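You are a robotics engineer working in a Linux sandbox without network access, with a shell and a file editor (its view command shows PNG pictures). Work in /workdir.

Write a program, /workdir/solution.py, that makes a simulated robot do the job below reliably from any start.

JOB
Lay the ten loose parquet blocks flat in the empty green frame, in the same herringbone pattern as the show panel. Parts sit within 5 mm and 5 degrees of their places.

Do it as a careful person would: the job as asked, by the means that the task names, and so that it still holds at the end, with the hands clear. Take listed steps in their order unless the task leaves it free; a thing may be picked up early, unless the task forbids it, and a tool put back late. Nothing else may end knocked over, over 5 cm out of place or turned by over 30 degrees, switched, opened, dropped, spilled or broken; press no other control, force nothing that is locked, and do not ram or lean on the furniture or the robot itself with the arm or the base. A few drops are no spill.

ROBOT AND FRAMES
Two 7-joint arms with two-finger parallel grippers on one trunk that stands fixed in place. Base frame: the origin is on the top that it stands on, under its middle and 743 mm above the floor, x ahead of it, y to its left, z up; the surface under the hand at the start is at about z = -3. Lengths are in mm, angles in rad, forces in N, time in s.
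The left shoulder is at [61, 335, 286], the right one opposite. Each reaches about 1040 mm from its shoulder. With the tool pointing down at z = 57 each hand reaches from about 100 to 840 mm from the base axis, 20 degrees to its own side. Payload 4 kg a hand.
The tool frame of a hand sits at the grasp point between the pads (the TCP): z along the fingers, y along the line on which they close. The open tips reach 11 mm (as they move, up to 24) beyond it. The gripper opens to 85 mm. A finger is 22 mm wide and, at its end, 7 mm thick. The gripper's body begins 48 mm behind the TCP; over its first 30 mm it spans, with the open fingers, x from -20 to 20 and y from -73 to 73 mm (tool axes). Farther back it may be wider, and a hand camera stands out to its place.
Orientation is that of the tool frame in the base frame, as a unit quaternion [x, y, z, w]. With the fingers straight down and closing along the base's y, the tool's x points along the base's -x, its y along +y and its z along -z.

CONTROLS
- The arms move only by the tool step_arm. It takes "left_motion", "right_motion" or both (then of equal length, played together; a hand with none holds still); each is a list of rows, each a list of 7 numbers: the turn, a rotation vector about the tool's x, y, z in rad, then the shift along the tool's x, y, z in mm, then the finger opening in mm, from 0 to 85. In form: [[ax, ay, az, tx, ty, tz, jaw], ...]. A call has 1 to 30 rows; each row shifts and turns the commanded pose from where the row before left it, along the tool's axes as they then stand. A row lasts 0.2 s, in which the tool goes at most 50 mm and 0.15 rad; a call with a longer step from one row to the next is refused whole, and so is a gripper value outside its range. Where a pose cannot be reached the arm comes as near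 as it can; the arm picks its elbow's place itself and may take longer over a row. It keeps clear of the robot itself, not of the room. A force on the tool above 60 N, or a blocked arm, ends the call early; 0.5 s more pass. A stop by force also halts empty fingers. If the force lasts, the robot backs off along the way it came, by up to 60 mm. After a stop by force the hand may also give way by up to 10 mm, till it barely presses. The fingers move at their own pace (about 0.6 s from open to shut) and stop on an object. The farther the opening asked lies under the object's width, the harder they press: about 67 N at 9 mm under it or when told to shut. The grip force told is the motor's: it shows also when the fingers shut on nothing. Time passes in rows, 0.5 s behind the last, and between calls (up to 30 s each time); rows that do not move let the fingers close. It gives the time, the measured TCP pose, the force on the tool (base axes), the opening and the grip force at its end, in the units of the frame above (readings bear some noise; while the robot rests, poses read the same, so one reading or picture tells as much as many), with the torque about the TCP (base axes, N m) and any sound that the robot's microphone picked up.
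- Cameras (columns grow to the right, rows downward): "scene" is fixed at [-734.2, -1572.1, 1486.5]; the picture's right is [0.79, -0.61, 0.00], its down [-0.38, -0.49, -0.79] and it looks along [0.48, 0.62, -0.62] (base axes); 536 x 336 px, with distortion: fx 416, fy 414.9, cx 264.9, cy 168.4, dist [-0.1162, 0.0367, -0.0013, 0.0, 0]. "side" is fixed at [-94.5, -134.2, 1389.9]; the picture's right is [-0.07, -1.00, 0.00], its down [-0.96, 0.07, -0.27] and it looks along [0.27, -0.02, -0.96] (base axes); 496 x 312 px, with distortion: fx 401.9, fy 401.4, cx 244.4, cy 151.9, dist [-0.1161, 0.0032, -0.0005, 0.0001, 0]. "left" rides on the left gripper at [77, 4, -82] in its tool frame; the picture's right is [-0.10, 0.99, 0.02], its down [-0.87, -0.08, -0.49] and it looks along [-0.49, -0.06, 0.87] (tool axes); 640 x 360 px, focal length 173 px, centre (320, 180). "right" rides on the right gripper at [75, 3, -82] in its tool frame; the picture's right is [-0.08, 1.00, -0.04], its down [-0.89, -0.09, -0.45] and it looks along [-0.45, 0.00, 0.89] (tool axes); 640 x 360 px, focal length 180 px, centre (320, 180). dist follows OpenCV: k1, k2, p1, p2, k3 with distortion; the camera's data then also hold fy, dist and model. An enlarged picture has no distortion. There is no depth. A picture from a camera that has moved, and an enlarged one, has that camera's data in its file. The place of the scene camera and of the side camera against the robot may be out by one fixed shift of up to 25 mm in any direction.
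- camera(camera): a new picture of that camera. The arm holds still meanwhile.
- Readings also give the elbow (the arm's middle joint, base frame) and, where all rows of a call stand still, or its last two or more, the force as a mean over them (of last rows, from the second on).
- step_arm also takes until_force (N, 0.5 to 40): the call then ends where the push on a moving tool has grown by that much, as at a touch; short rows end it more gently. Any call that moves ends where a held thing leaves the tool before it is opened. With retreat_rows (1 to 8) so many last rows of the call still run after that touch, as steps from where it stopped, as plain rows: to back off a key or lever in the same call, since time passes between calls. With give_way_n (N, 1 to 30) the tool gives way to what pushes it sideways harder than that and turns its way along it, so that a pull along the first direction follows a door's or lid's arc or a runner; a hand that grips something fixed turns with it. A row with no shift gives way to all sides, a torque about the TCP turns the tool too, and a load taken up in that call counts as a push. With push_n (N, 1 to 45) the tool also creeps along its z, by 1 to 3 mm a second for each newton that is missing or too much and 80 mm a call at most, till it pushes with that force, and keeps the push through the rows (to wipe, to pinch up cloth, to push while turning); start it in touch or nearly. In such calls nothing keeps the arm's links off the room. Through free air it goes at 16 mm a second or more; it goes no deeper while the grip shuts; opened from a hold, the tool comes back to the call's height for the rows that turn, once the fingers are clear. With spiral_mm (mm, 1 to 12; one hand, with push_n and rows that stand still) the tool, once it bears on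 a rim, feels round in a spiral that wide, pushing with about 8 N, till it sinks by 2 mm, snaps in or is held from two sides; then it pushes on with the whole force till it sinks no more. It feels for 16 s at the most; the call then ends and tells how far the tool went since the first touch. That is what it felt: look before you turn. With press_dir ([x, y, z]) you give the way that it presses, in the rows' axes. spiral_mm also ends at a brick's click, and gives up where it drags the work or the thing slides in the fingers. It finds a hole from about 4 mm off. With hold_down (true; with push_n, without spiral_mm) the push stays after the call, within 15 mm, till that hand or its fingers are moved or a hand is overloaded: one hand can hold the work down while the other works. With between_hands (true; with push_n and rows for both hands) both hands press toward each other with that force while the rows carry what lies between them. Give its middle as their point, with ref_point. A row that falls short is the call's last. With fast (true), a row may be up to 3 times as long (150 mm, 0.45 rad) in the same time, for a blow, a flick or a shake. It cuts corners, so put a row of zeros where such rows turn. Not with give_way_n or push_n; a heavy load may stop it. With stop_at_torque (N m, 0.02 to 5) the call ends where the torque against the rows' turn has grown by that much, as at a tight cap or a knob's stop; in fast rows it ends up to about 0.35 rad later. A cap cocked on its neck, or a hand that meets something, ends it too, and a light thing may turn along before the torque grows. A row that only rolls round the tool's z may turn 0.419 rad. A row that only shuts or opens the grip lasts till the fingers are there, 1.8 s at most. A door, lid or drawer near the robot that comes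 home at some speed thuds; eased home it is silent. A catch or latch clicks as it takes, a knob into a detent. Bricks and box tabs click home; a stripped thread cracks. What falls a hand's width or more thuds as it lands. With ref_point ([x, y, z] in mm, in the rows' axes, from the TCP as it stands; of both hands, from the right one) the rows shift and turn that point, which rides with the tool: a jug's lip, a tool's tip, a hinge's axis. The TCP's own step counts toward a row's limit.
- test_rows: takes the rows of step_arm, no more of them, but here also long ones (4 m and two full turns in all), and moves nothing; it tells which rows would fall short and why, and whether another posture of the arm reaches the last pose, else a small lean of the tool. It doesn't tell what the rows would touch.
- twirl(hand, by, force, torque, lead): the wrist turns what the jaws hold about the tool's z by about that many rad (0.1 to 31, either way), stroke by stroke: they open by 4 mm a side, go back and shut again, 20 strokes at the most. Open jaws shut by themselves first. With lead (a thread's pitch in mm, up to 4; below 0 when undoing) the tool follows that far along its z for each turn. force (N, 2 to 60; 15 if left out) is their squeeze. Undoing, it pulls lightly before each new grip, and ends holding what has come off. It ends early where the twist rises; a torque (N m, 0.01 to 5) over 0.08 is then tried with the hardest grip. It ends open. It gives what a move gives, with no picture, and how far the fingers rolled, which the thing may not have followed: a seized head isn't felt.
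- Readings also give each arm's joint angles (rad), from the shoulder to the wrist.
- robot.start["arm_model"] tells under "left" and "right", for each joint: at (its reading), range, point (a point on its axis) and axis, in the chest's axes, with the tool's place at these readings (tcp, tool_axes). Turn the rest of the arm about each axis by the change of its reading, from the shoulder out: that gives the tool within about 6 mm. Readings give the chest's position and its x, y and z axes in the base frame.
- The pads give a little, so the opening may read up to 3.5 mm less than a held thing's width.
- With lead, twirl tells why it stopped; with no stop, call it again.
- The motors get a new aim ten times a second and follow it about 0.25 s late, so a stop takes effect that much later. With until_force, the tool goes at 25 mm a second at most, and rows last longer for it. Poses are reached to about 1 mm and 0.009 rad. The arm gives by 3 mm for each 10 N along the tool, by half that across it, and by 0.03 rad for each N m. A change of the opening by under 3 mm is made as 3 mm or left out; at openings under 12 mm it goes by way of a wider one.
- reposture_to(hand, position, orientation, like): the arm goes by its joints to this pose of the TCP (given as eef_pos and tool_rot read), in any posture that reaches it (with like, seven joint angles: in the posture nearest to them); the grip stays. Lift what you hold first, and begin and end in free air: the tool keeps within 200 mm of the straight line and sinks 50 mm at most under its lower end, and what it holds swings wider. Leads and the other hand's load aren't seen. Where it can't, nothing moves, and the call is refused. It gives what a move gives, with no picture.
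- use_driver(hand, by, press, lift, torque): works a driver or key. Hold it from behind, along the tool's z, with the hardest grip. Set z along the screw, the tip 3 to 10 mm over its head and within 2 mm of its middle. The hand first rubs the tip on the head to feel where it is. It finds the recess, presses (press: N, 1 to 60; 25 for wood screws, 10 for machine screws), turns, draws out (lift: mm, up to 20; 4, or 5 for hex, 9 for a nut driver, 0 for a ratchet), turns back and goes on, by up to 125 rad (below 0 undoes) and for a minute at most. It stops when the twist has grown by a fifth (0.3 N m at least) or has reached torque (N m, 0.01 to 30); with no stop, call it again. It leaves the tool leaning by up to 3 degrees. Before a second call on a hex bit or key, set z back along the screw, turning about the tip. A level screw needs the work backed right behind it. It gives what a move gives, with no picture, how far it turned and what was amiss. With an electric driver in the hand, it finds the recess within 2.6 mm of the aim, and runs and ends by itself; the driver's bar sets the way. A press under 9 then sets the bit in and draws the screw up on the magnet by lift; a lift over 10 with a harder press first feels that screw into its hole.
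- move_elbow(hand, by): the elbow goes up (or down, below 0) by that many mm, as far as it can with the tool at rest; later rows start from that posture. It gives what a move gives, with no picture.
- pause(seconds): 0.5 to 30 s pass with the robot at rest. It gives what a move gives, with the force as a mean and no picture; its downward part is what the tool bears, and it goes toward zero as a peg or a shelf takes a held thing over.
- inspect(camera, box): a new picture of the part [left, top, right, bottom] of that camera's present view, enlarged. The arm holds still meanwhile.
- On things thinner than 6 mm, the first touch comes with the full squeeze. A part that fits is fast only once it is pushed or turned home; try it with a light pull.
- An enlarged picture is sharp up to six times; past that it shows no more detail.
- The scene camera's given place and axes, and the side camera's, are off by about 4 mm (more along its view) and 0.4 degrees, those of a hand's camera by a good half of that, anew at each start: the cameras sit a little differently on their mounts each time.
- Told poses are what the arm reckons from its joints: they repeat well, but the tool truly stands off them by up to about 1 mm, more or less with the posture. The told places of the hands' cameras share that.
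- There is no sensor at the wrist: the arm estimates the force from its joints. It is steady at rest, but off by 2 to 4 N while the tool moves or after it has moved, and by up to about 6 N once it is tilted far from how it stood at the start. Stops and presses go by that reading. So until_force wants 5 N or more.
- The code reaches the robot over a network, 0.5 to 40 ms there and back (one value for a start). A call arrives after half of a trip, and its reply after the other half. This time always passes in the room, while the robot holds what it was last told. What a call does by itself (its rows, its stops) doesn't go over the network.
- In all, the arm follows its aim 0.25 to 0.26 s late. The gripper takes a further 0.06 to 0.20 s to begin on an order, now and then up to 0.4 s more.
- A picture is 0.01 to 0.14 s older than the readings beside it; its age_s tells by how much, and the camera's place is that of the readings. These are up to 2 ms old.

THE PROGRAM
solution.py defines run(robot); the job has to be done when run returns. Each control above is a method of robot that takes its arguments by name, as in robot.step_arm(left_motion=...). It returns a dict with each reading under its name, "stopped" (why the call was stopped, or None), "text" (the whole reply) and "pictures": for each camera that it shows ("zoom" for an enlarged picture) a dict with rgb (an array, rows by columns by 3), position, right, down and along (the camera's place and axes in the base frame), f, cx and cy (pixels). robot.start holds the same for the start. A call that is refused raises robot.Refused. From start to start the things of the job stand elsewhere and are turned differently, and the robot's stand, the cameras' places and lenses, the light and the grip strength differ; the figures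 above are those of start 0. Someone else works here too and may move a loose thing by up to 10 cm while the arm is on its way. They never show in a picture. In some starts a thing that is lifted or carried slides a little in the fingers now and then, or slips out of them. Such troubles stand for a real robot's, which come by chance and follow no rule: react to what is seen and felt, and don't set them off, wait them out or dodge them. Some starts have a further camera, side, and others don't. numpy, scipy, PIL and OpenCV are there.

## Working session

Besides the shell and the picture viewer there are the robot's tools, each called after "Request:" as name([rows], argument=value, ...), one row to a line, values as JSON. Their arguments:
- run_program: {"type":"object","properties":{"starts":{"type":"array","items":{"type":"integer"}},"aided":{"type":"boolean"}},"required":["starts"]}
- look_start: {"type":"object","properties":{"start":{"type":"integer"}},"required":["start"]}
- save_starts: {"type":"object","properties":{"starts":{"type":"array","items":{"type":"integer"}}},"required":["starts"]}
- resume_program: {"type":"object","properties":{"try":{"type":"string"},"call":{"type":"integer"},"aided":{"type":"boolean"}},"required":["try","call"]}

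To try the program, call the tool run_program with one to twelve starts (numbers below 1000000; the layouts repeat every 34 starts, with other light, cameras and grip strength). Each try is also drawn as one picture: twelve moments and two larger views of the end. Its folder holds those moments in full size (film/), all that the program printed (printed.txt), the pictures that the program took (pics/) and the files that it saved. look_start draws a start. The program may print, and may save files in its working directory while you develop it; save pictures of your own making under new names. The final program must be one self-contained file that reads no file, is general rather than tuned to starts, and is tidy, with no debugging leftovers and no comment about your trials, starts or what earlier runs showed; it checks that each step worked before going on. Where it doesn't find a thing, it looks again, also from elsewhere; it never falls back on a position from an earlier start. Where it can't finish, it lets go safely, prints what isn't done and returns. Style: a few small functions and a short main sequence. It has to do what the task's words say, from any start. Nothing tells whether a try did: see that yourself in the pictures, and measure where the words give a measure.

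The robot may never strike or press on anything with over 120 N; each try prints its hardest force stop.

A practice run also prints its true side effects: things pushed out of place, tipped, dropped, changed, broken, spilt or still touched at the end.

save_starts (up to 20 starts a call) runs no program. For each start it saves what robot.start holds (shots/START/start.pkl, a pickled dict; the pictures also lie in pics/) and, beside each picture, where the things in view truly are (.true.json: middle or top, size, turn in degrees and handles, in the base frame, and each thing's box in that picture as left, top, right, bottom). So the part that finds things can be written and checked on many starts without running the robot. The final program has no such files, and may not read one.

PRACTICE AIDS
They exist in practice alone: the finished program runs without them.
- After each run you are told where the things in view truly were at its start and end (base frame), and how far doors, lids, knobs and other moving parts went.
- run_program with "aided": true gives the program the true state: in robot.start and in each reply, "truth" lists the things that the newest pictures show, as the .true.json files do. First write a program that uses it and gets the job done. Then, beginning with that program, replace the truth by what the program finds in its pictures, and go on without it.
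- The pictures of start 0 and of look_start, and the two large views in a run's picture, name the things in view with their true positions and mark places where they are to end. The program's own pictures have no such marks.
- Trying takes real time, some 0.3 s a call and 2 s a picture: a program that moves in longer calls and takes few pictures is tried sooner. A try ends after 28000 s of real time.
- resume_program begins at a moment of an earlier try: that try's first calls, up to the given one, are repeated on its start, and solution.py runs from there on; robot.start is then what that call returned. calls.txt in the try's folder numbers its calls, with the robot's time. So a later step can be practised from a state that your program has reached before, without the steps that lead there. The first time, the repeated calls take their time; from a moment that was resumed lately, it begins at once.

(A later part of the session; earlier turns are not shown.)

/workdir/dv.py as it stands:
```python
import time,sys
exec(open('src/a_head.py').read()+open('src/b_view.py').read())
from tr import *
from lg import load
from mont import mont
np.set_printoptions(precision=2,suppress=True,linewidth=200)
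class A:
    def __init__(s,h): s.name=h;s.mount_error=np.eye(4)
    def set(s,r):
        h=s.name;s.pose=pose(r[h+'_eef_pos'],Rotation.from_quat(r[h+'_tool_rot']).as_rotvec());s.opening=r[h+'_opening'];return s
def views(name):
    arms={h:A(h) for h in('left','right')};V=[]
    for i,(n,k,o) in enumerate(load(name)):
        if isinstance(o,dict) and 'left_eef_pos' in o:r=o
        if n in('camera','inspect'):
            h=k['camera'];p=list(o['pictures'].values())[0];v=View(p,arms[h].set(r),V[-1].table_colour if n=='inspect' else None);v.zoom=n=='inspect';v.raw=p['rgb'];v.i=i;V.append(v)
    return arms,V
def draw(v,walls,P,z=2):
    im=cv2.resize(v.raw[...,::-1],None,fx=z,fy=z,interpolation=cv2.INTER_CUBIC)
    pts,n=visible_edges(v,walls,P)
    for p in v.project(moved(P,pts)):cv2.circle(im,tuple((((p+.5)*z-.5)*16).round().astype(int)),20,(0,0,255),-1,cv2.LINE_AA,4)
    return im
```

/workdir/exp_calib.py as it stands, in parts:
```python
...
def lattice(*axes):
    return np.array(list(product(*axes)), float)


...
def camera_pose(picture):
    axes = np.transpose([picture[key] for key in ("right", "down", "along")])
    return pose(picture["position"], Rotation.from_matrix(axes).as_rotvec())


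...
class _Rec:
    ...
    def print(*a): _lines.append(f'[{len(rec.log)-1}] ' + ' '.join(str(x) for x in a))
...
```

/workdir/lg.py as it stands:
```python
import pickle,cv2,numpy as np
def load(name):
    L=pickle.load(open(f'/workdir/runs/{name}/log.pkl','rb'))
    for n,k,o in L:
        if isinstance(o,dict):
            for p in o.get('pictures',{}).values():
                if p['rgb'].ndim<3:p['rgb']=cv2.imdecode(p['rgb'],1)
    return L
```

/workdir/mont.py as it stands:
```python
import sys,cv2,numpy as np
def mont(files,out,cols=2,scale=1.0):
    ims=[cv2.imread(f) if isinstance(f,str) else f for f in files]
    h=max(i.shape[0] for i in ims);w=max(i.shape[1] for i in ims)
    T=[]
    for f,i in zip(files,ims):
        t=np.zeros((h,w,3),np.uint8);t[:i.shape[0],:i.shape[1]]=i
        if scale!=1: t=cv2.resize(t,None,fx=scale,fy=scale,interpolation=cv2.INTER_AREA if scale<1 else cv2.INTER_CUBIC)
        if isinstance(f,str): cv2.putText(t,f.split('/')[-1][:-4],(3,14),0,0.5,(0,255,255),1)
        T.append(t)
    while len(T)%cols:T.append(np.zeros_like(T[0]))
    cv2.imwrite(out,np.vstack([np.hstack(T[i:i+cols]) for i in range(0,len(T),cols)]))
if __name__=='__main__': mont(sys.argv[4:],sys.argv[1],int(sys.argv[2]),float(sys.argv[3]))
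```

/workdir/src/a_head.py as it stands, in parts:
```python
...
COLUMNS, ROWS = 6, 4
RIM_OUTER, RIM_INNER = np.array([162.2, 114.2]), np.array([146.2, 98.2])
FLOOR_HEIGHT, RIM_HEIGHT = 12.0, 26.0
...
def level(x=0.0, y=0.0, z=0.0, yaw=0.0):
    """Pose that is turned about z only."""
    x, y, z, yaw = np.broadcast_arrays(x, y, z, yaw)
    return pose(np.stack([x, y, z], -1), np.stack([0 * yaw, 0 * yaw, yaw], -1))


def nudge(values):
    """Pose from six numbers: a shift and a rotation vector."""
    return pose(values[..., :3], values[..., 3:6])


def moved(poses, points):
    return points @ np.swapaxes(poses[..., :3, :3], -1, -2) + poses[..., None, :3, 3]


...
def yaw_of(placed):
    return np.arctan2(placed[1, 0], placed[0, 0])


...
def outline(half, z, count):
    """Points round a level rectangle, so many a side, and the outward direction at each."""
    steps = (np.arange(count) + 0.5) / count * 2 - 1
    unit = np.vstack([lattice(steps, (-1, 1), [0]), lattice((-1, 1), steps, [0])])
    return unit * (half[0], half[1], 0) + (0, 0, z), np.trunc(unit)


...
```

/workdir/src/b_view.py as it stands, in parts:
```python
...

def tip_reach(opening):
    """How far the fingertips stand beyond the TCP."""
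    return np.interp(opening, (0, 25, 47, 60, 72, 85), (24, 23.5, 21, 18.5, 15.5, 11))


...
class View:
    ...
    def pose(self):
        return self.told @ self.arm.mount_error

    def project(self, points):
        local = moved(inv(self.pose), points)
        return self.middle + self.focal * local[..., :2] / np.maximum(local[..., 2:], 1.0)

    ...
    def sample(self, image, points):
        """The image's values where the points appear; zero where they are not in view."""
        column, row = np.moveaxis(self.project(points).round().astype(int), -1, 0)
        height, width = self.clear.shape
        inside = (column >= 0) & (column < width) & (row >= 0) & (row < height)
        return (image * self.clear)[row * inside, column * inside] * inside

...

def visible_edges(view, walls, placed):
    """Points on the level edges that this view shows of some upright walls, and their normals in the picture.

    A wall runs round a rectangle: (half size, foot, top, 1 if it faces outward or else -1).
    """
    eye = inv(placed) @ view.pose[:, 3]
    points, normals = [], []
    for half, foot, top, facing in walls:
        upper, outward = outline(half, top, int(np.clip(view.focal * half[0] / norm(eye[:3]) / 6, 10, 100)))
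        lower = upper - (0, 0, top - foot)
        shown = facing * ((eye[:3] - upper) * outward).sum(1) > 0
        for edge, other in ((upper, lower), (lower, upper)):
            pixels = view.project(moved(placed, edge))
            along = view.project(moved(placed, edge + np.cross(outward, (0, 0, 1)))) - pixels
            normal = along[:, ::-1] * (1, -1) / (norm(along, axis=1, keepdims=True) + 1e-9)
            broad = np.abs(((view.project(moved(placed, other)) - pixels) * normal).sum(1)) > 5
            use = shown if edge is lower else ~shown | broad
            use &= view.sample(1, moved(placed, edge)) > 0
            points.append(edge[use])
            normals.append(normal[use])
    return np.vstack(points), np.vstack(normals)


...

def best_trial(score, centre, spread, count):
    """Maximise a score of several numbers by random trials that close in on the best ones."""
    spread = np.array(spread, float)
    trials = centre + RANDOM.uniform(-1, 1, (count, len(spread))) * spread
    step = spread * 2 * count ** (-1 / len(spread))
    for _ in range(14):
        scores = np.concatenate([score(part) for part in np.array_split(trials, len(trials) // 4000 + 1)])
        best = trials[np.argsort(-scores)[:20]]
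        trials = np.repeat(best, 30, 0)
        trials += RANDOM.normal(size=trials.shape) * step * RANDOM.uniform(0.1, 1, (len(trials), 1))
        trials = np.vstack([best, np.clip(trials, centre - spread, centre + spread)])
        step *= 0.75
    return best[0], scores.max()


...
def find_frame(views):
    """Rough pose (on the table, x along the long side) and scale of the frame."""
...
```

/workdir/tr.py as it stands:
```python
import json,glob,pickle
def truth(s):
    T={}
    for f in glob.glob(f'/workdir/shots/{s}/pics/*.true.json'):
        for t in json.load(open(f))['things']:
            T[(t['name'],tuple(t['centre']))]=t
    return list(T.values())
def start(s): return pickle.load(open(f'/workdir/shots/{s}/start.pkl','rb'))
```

```bash
cd /workdir
python3 - <<'E'
s=open('src/b_view.py').read()
a=s.index('def visible_edges');b=s.index('def best_trial')
s=s[:a]+'''def silhouette(view, half, placed):
    """Points on the level edges that bound a box in this view, and their outward normals in the picture."""
    eye = (inv(placed) @ view.pose)[:3, 3]
    points, outward = outline(half, half[2], 24)
    points[((eye - points) * outward).sum(1) > 0, 2] *= -1
    pixels, ahead = view.project(moved(placed, np.stack([points, points + np.cross(outward, (0, 0, 1))])))
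    normals = (ahead - pixels)[:, ::-1] * (1, -1) / (norm(ahead - pixels, axis=1, keepdims=True) + 1e-9)
    shown = view.sample(1, moved(placed, points)) > 0
    return points[shown], normals[shown]


def nearest_edges(view, pixels, normals, reach, tint):
    """How far along each normal the picture has its clearest edge, and a weight for it.

    Edges count far more where the tint is stronger on their inner side.
    """
    offsets = np.arange(-reach - 3, reach + 3.1, 0.5)
    sideways = np.multiply.outer((-1.5, 0, 1.5), normals[:, ::-1] * (1, -1))[:, :, None]
    spots = np.moveaxis(pixels[:, None] + offsets[:, None] * normals[:, None] + sideways, -1, 0)[::-1]
    profiles = np.stack([ndimage.map_coordinates(view.rgb[..., k], spots, order=1).mean(0) for k in range(3)], -1)
    usable = ndimage.minimum_filter1d(ndimage.map_coordinates(view.clear, spots, order=0).min(0), 13)[:, 6:-6]
    tinted, offsets = np.log(profiles + 6) @ tint, offsets[6:-6]
    contrast = norm(profiles[:, 7:-5] - profiles[:, 5:-7], axis=-1) * usable
    merit = np.sqrt(contrast) * np.clip((tinted[:, :-12] - tinted[:, 12:]) / 0.25, 0.2, 1)
    peak = (merit * (1 - 0.4 * (offsets / reach) ** 2)).argmax(1)
    near = np.abs(np.arange(len(offsets)) - peak[:, None]) <= 3
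    crest = np.maximum(contrast - 0.7 * (contrast * near).max(1, keepdims=True), 0) * near + 1e-9
    return crest @ offsets / crest.sum(1), np.minimum(merit[np.arange(len(peak)), peak] / 3, 1)


def fit_edges(views, half, tint, place, spread, reaches):
    """Fit the numbers x, which are about 0 +- spread, so that a box at place(x, view) lies on the pictures' edges.

    Returns x and the share of the box's outline that agrees with it.
    """
    spread = np.array(spread, float)
    x = np.zeros(len(spread))
    for reach in reaches:
        matches = []
        for view in views:
            points, normals = silhouette(view, half, place(x, view))
            pixels = view.project(moved(place(x, view), points))
            offsets, weights = nearest_edges(view, pixels, normals, reach, tint)
            matches.append((view, points, normals, pixels + offsets[:, None] * normals, weights))
        weights = np.concatenate([match[-1] for match in matches])

        def misses(x):
            return np.concatenate([((view.project(moved(place(x, view), points)) - found) * normals).sum(1)
                                   for view, points, normals, found, _ in matches])

        for _ in range(3):
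            trust = weights / np.sqrt(1 + (4 * misses(x) / reach) ** 2)
            x = least_squares(lambda x: np.r_[misses(x) * trust, x / spread], x, x_scale=spread, max_nfev=3).x
    return x, ((np.abs(misses(x)) < 1) & (weights > 0.1)).sum() / max((weights > 0).sum(), 20)


'''+s[b:]
s=s.replace("def tip_reach","GREEN, WARM = (-1, 2, -1), (1, 0, -1)\n\n\ndef tip_reach").replace("(24, 23.5, 21, 18.5, 15.5, 11)","(24, 23.5, 21.3, 18.8, 15.6, 11)")
open('src/b_view.py','w').write(s)
s=open('src/a_head.py').read().replace("np.array([146.2, 98.2])","np.array([144.2, 96.2])");open('src/a_head.py','w').write(s)
s=open('dv.py').read().replace("pts,n=visible_edges(v,walls,P)","pts,n=silhouette(v,walls,P)");open('dv.py','w').write(s)
E
cat > t6.py <<'E'
exec(open('dv.py').read())
for s in (0,1,7,11,13,26):
    arms,V=views(f'006_start{s}');T=truth(s);g=lambda n:[t for t in T if n in t['name']][0]
    F,k=find_frame(V[:6]);L=load(f'006_start{s}');tz=L[32][2]['left_eef_pos'][2]
    def fr(x):return F@level(*x[:4])@np.diag([k+x[4]]*3+[1])
    def place(x,v):
        e=x[5:11] if v.arm.name=='left' else x[11:17]
        return v.pose@inv(nudge(e))@inv(v.pose)@fr(x)@level(z=13)
    print(s,g('frame'))
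    for W in(V[:6],V):
        t0=time.time()
        x,q=fit_edges(W,(*RIM_OUTER,13),GREEN,place,[5,5,5,.03,.03]+([2.5,2.5,3.5]+[.004]*3)*2,(8,4,2))
        P=fr(x);d=tz-21.3-12*(k+x[4])-P[2,3]
        m=lambda v,e:(inv(v.tool)@v.pose@nudge(e)@inv(v.pose)@v.tool@(0,0,70,1))[:3]-(0,0,70+d)
        print('  ',round(q,2),P[:3,3]+(0,0,d),np.degrees(yaw_of(P)).round(2),(k+x[4])*RIM_OUTER*2,m(V[0],x[5:11]),x[8:11]*1e3,m(V[3],x[11:]),x[14:]*1e3,round(time.time()-t0,1))
E
python3 t6.py
```

```text
0 {'name': 'parquet frame', 'centre': [287.0, -117.0, 9.0], 'size': [311.0, 219.0, 25.0], 'yaw': -92.0, 'tilt': 0, 'foot_top_z': [-3.0, 22.0], 'box': [57, 0, 289, 117]}
   0.94 [ 287.43 -116.71   -3.11] 88.1 [308.51 217.21] [0.74 2.09 4.47] [ 0.95 -2.82 -0.36] [-0.94 -1.21  3.16] [-1.97 -2.43  0.79] 0.4
   0.98 [ 287.21 -117.09   -3.18] 88.14 [310.42 218.56] [-0.04  2.74  3.43] [ 2.21 -3.05 -0.54] [ 0.61 -0.27 -0.16] [-4.41 -3.68 -0.53] 0.8
1 {'name': 'parquet frame', 'centre': [307.0, -16.0, 11.0], 'size': [338.0, 238.0, 27.0], 'yaw': -93.0, 'tilt': 0, 'foot_top_z': [-2.0, 25.0], 'box': [98, 0, 353, 132]}
   0.94 [307.19 -15.7   -2.07] 86.72 [337.2  237.41] [ 3.73 -1.12 -1.71] [ 4.3  -0.3   0.85] [0.69 0.69 0.72] [ 0.27  0.3  -1.23] 0.4
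   0.96 [306.93 -15.69  -2.06] 86.72 [336.82 237.14] [ 3.19 -1.23 -1.88] [ 5.66 -0.26  1.59] [0.13 0.46 0.61] [ 0.96  0.79 -1.47] 0.9
7 {'name': 'parquet frame', 'centre': [289.0, -8.0, 13.0], 'size': [349.0, 246.0, 28.0], 'yaw': -91.0, 'tilt': 0, 'foot_top_z': [-1.0, 26.0], 'box': [0, 0, 265, 100]}
   0.96 [289.24  -8.93  -1.64] -91.11 [349.77 246.26] [ 2.98 -1.56 -2.67] [ 2.04 -2.24  3.94] [0.57 0.38 0.62] [ 1.01  0.85 -1.05] 0.4
   0.97 [289.46  -8.68  -1.61] -91.13 [348.9  245.65] [ 3.23 -1.02 -2.63] [ 1.16 -3.28  3.73] [0.51 0.07 2.47] [ 0.79  0.81 -0.88] 0.9
11 {'name': 'parquet frame', 'centre': [357.0, 35.0, 8.0], 'size': [313.0, 220.0, 25.0], 'yaw': -82.0, 'tilt': 0, 'foot_top_z': [-4.0, 21.0], 'box': [206, 34, 374, 161]}
   0.96 [355.97  35.81  -4.43] -81.79 [314.29 221.28] [-1.35 -0.31 -3.56] [ 2.47  0.02 -3.98] [ 4.99  1.97 -2.69] [ 5.17  7.03 -5.21] 0.4
   0.97 [356.53  35.29  -4.35] -81.82 [312.32 219.9 ] [-1.13  0.33 -1.7 ] [ 1.95 -1.01 -4.29] [ 4.39  2.78 -0.47] [ 5.42  4.94 -4.28] 0.9
13 {'name': 'parquet frame', 'centre': [312.0, 44.0, 7.0], 'size': [328.0, 231.0, 26.0], 'yaw': -84.0, 'tilt': 0, 'foot_top_z': [-7.0, 20.0], 'box': [198, 0, 428, 139]}
   0.98 [312.58  44.17  -6.21] 96.06 [327.4  230.51] [-0.01 -1.14 -5.33] [-2.3  -0.82  1.77] [-0.03 -0.92  2.36] [-1.93  3.1   2.58] 0.3
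   0.98 [312.    43.94  -6.23] 96.03 [327.91 230.87] [ 0.48 -1.99 -7.01] [-2.81  0.08  4.49] [-0.19 -0.96  1.98] [-1.49  3.73  0.67] 0.7
26 {'name': 'parquet frame', 'centre': [304.0, -12.0, 8.0], 'size': [320.0, 225.0, 26.0], 'yaw': -89.0, 'tilt': 0, 'foot_top_z': [-5.0, 21.0], 'box': [96, 1, 298, 143]}
   0.95 [302.8  -12.43  -4.64] -89.31 [320.07 225.35] [-1.03 -2.98  1.82] [ 0.27 -4.28  0.3 ] [-0.46  1.05 -3.36] [-1.88  1.11  0.95] 0.4
   0.97 [303.18 -12.44  -4.63] -89.27 [319.88 225.22] [-0.39 -3.3   1.36] [-1.23 -3.43 -0.58] [ 0.55  1.4  -2.95] [-4.74 -0.25  2.19] 0.8
```

```bash
cd /workdir && cat > t10.py <<'E'
exec(open('dv.py').read())
out=[]
for s in range(0,24,2):
    S=start(s);p=S['pictures']['scene'];C=camera_pose(p)
    def pr(X):
        return cv2.projectPoints(moved(inv(C),np.array(X,float)),np.zeros(3),np.zeros(3),np.array([[p['f'],0,p['cx']],[0,p.get('fy',p['f']),p['cy']],[0,0,1.]]),np.array(p.get('dist',[0]*5),float))[0][:,0]
    im=cv2.resize(p['rgb'][...,::-1],None,fx=3,fy=3,interpolation=cv2.INTER_CUBIC)
    for z in range(0,800,100):cv2.circle(im,tuple((pr([[0,0,z]])[0]*3).astype(int)),2,(0,0,255),-1)
    if 'side' in S['pictures']:
        c=S['pictures']['side']['position'];print(s,c)
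        for t in np.linspace(0,1,12):cv2.circle(im,tuple((pr([c*t+(1-t)*np.array([0,0,100])])[0]*3).astype(int)),2,(0,255,0),-1)
    c=pr([[0,0,280]])[0]*3;out.append(cv2.getRectSubPix(im,(300,400),tuple(c)))
mont(out,'v/m.png',6,1)
E
python3 t10.py
```

```text
0 [ -94.5 -134.2 1389.9]
2 [ 77.9 865.1 433.4]
4 [ -71.1  249.7 1122.5]
6 [  24.3   28.3 1086.8]
8 [ 44.1 687.5 922.5]
10 [-170.8  193.3 1452. ]
12 [  485.8 -1420.   1412.5]
14 [  21.1  172.6 1109.8]
16 [ 472.3  302.  1111.5]
18 [ -89.8   -2.7 1066.6]
20 [  90.3  105.5 1067.7]
22 [ -43.3  280.6 1389. ]
```

View /workdir/v/m.png

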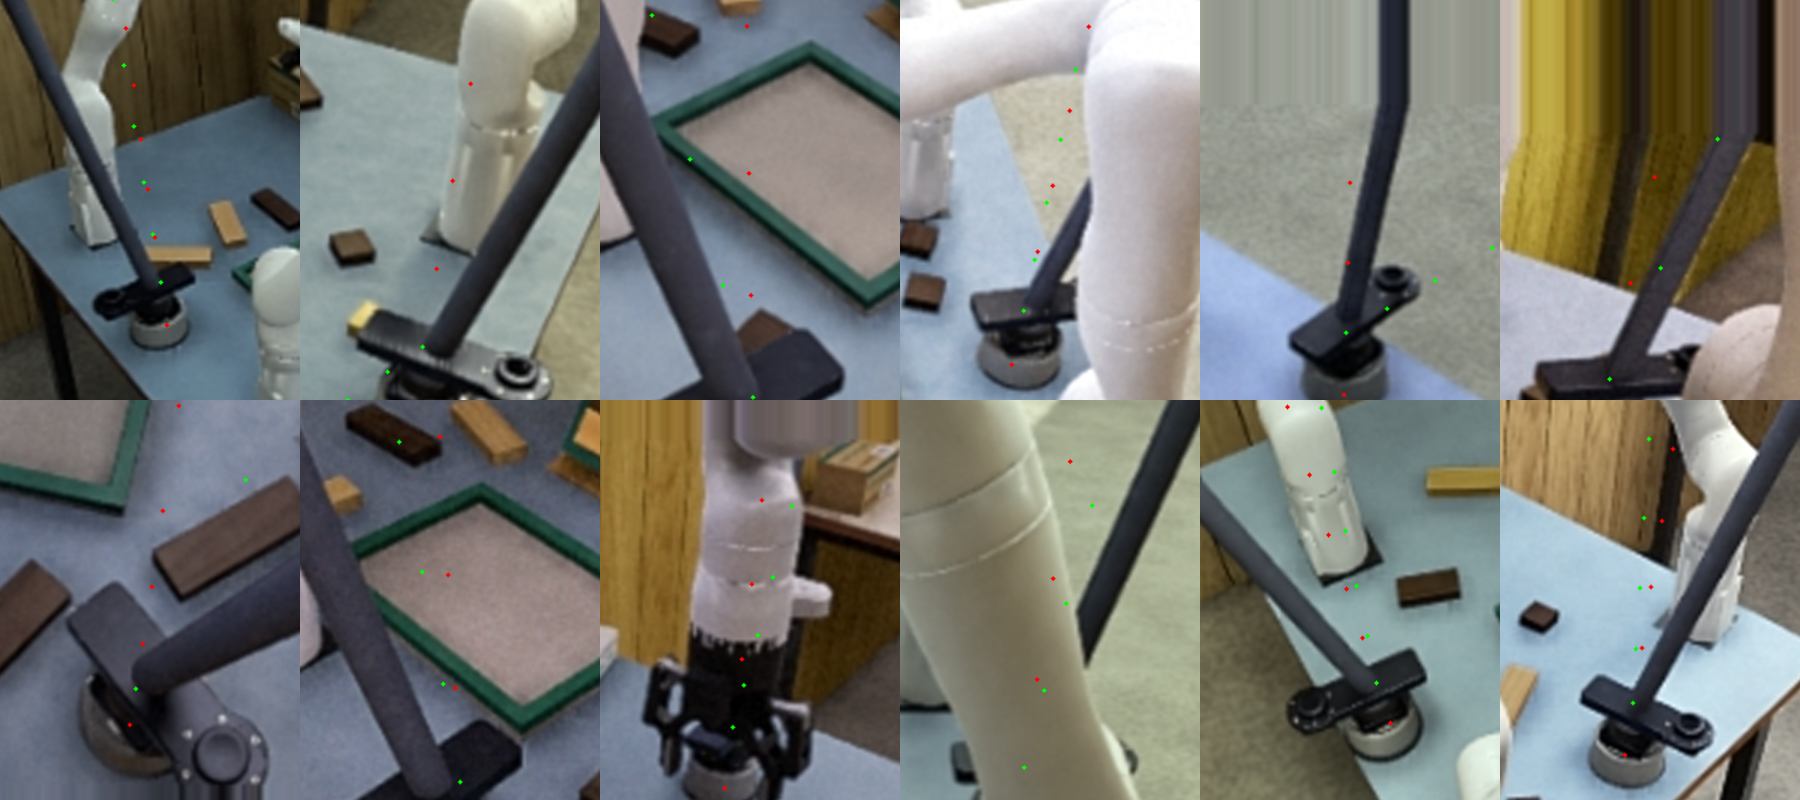

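```bash
cd /workdir && python3 - <<'E'
s=open('t10.py').read()
a=s.index("    for z in range(0,800");b=s.index("    c=pr([[0,0,280]])")
s=s[:a]+"""    for z in range(0,800,50):cv2.circle(im,tuple((pr([[-5-.36*z,0,105+z]])[0]*3).astype(int)),2,(0,0,255),-1)
    for q in pr(lattice((-125,78),(-25,25),(85,105))):cv2.circle(im,tuple((q*3).astype(int)),2,(0,255,0),-1)
"""+s[b:].replace("0,0,280","0,0,200").replace("6,1)","6,.8)")
open('t10.py','w').write(s)
E
python3 t10.py
```

```text
(no output)
```

View /workdir/v/m.png

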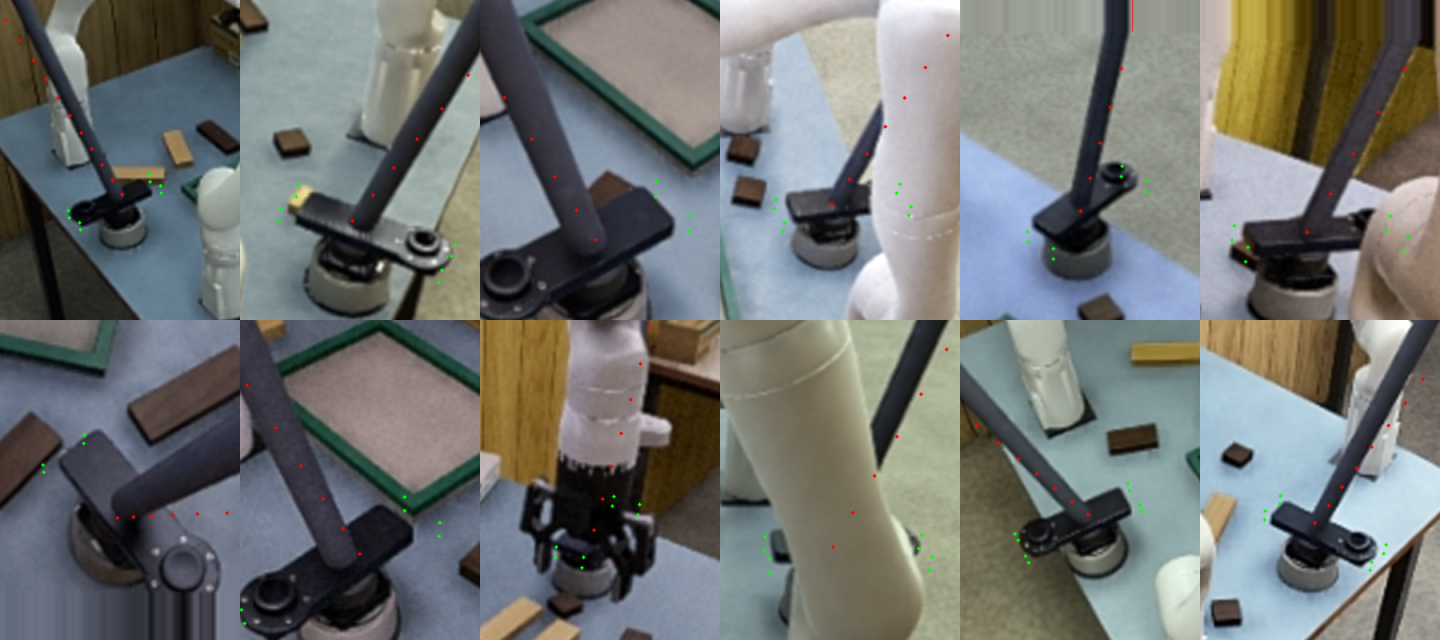

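```bash
cd /workdir && ls src && grep -n "^def \|^class " src/b_view.py
```

```text
a_head.py
b_view.py
c_arm.py
z_dev.py
6:def tip_reach(opening):
11:def finger_points(opening, side):
20:def camera_pose(picture):
25:class View:
79:def silhouette(view, half, placed):
90:def nearest_edges(view, pixels, normals, reach, tint):
109:def fit_edges(views, half, tint, place, spread, reaches):
135:def best_trial(score, centre, spread, count):
150:def ring_score(views, poses, scales):
159:def find_frame(views):
168:def panel_face(foot, scale):
173:def find_panel(views, frame):
191:def panel_boxes(foot, scale):
198:def oak_shares(views, surface, scale):
207:def read_pattern(views, face, scale):
222:class Plan:
277:def best_rectangle(points, step, scale):
```

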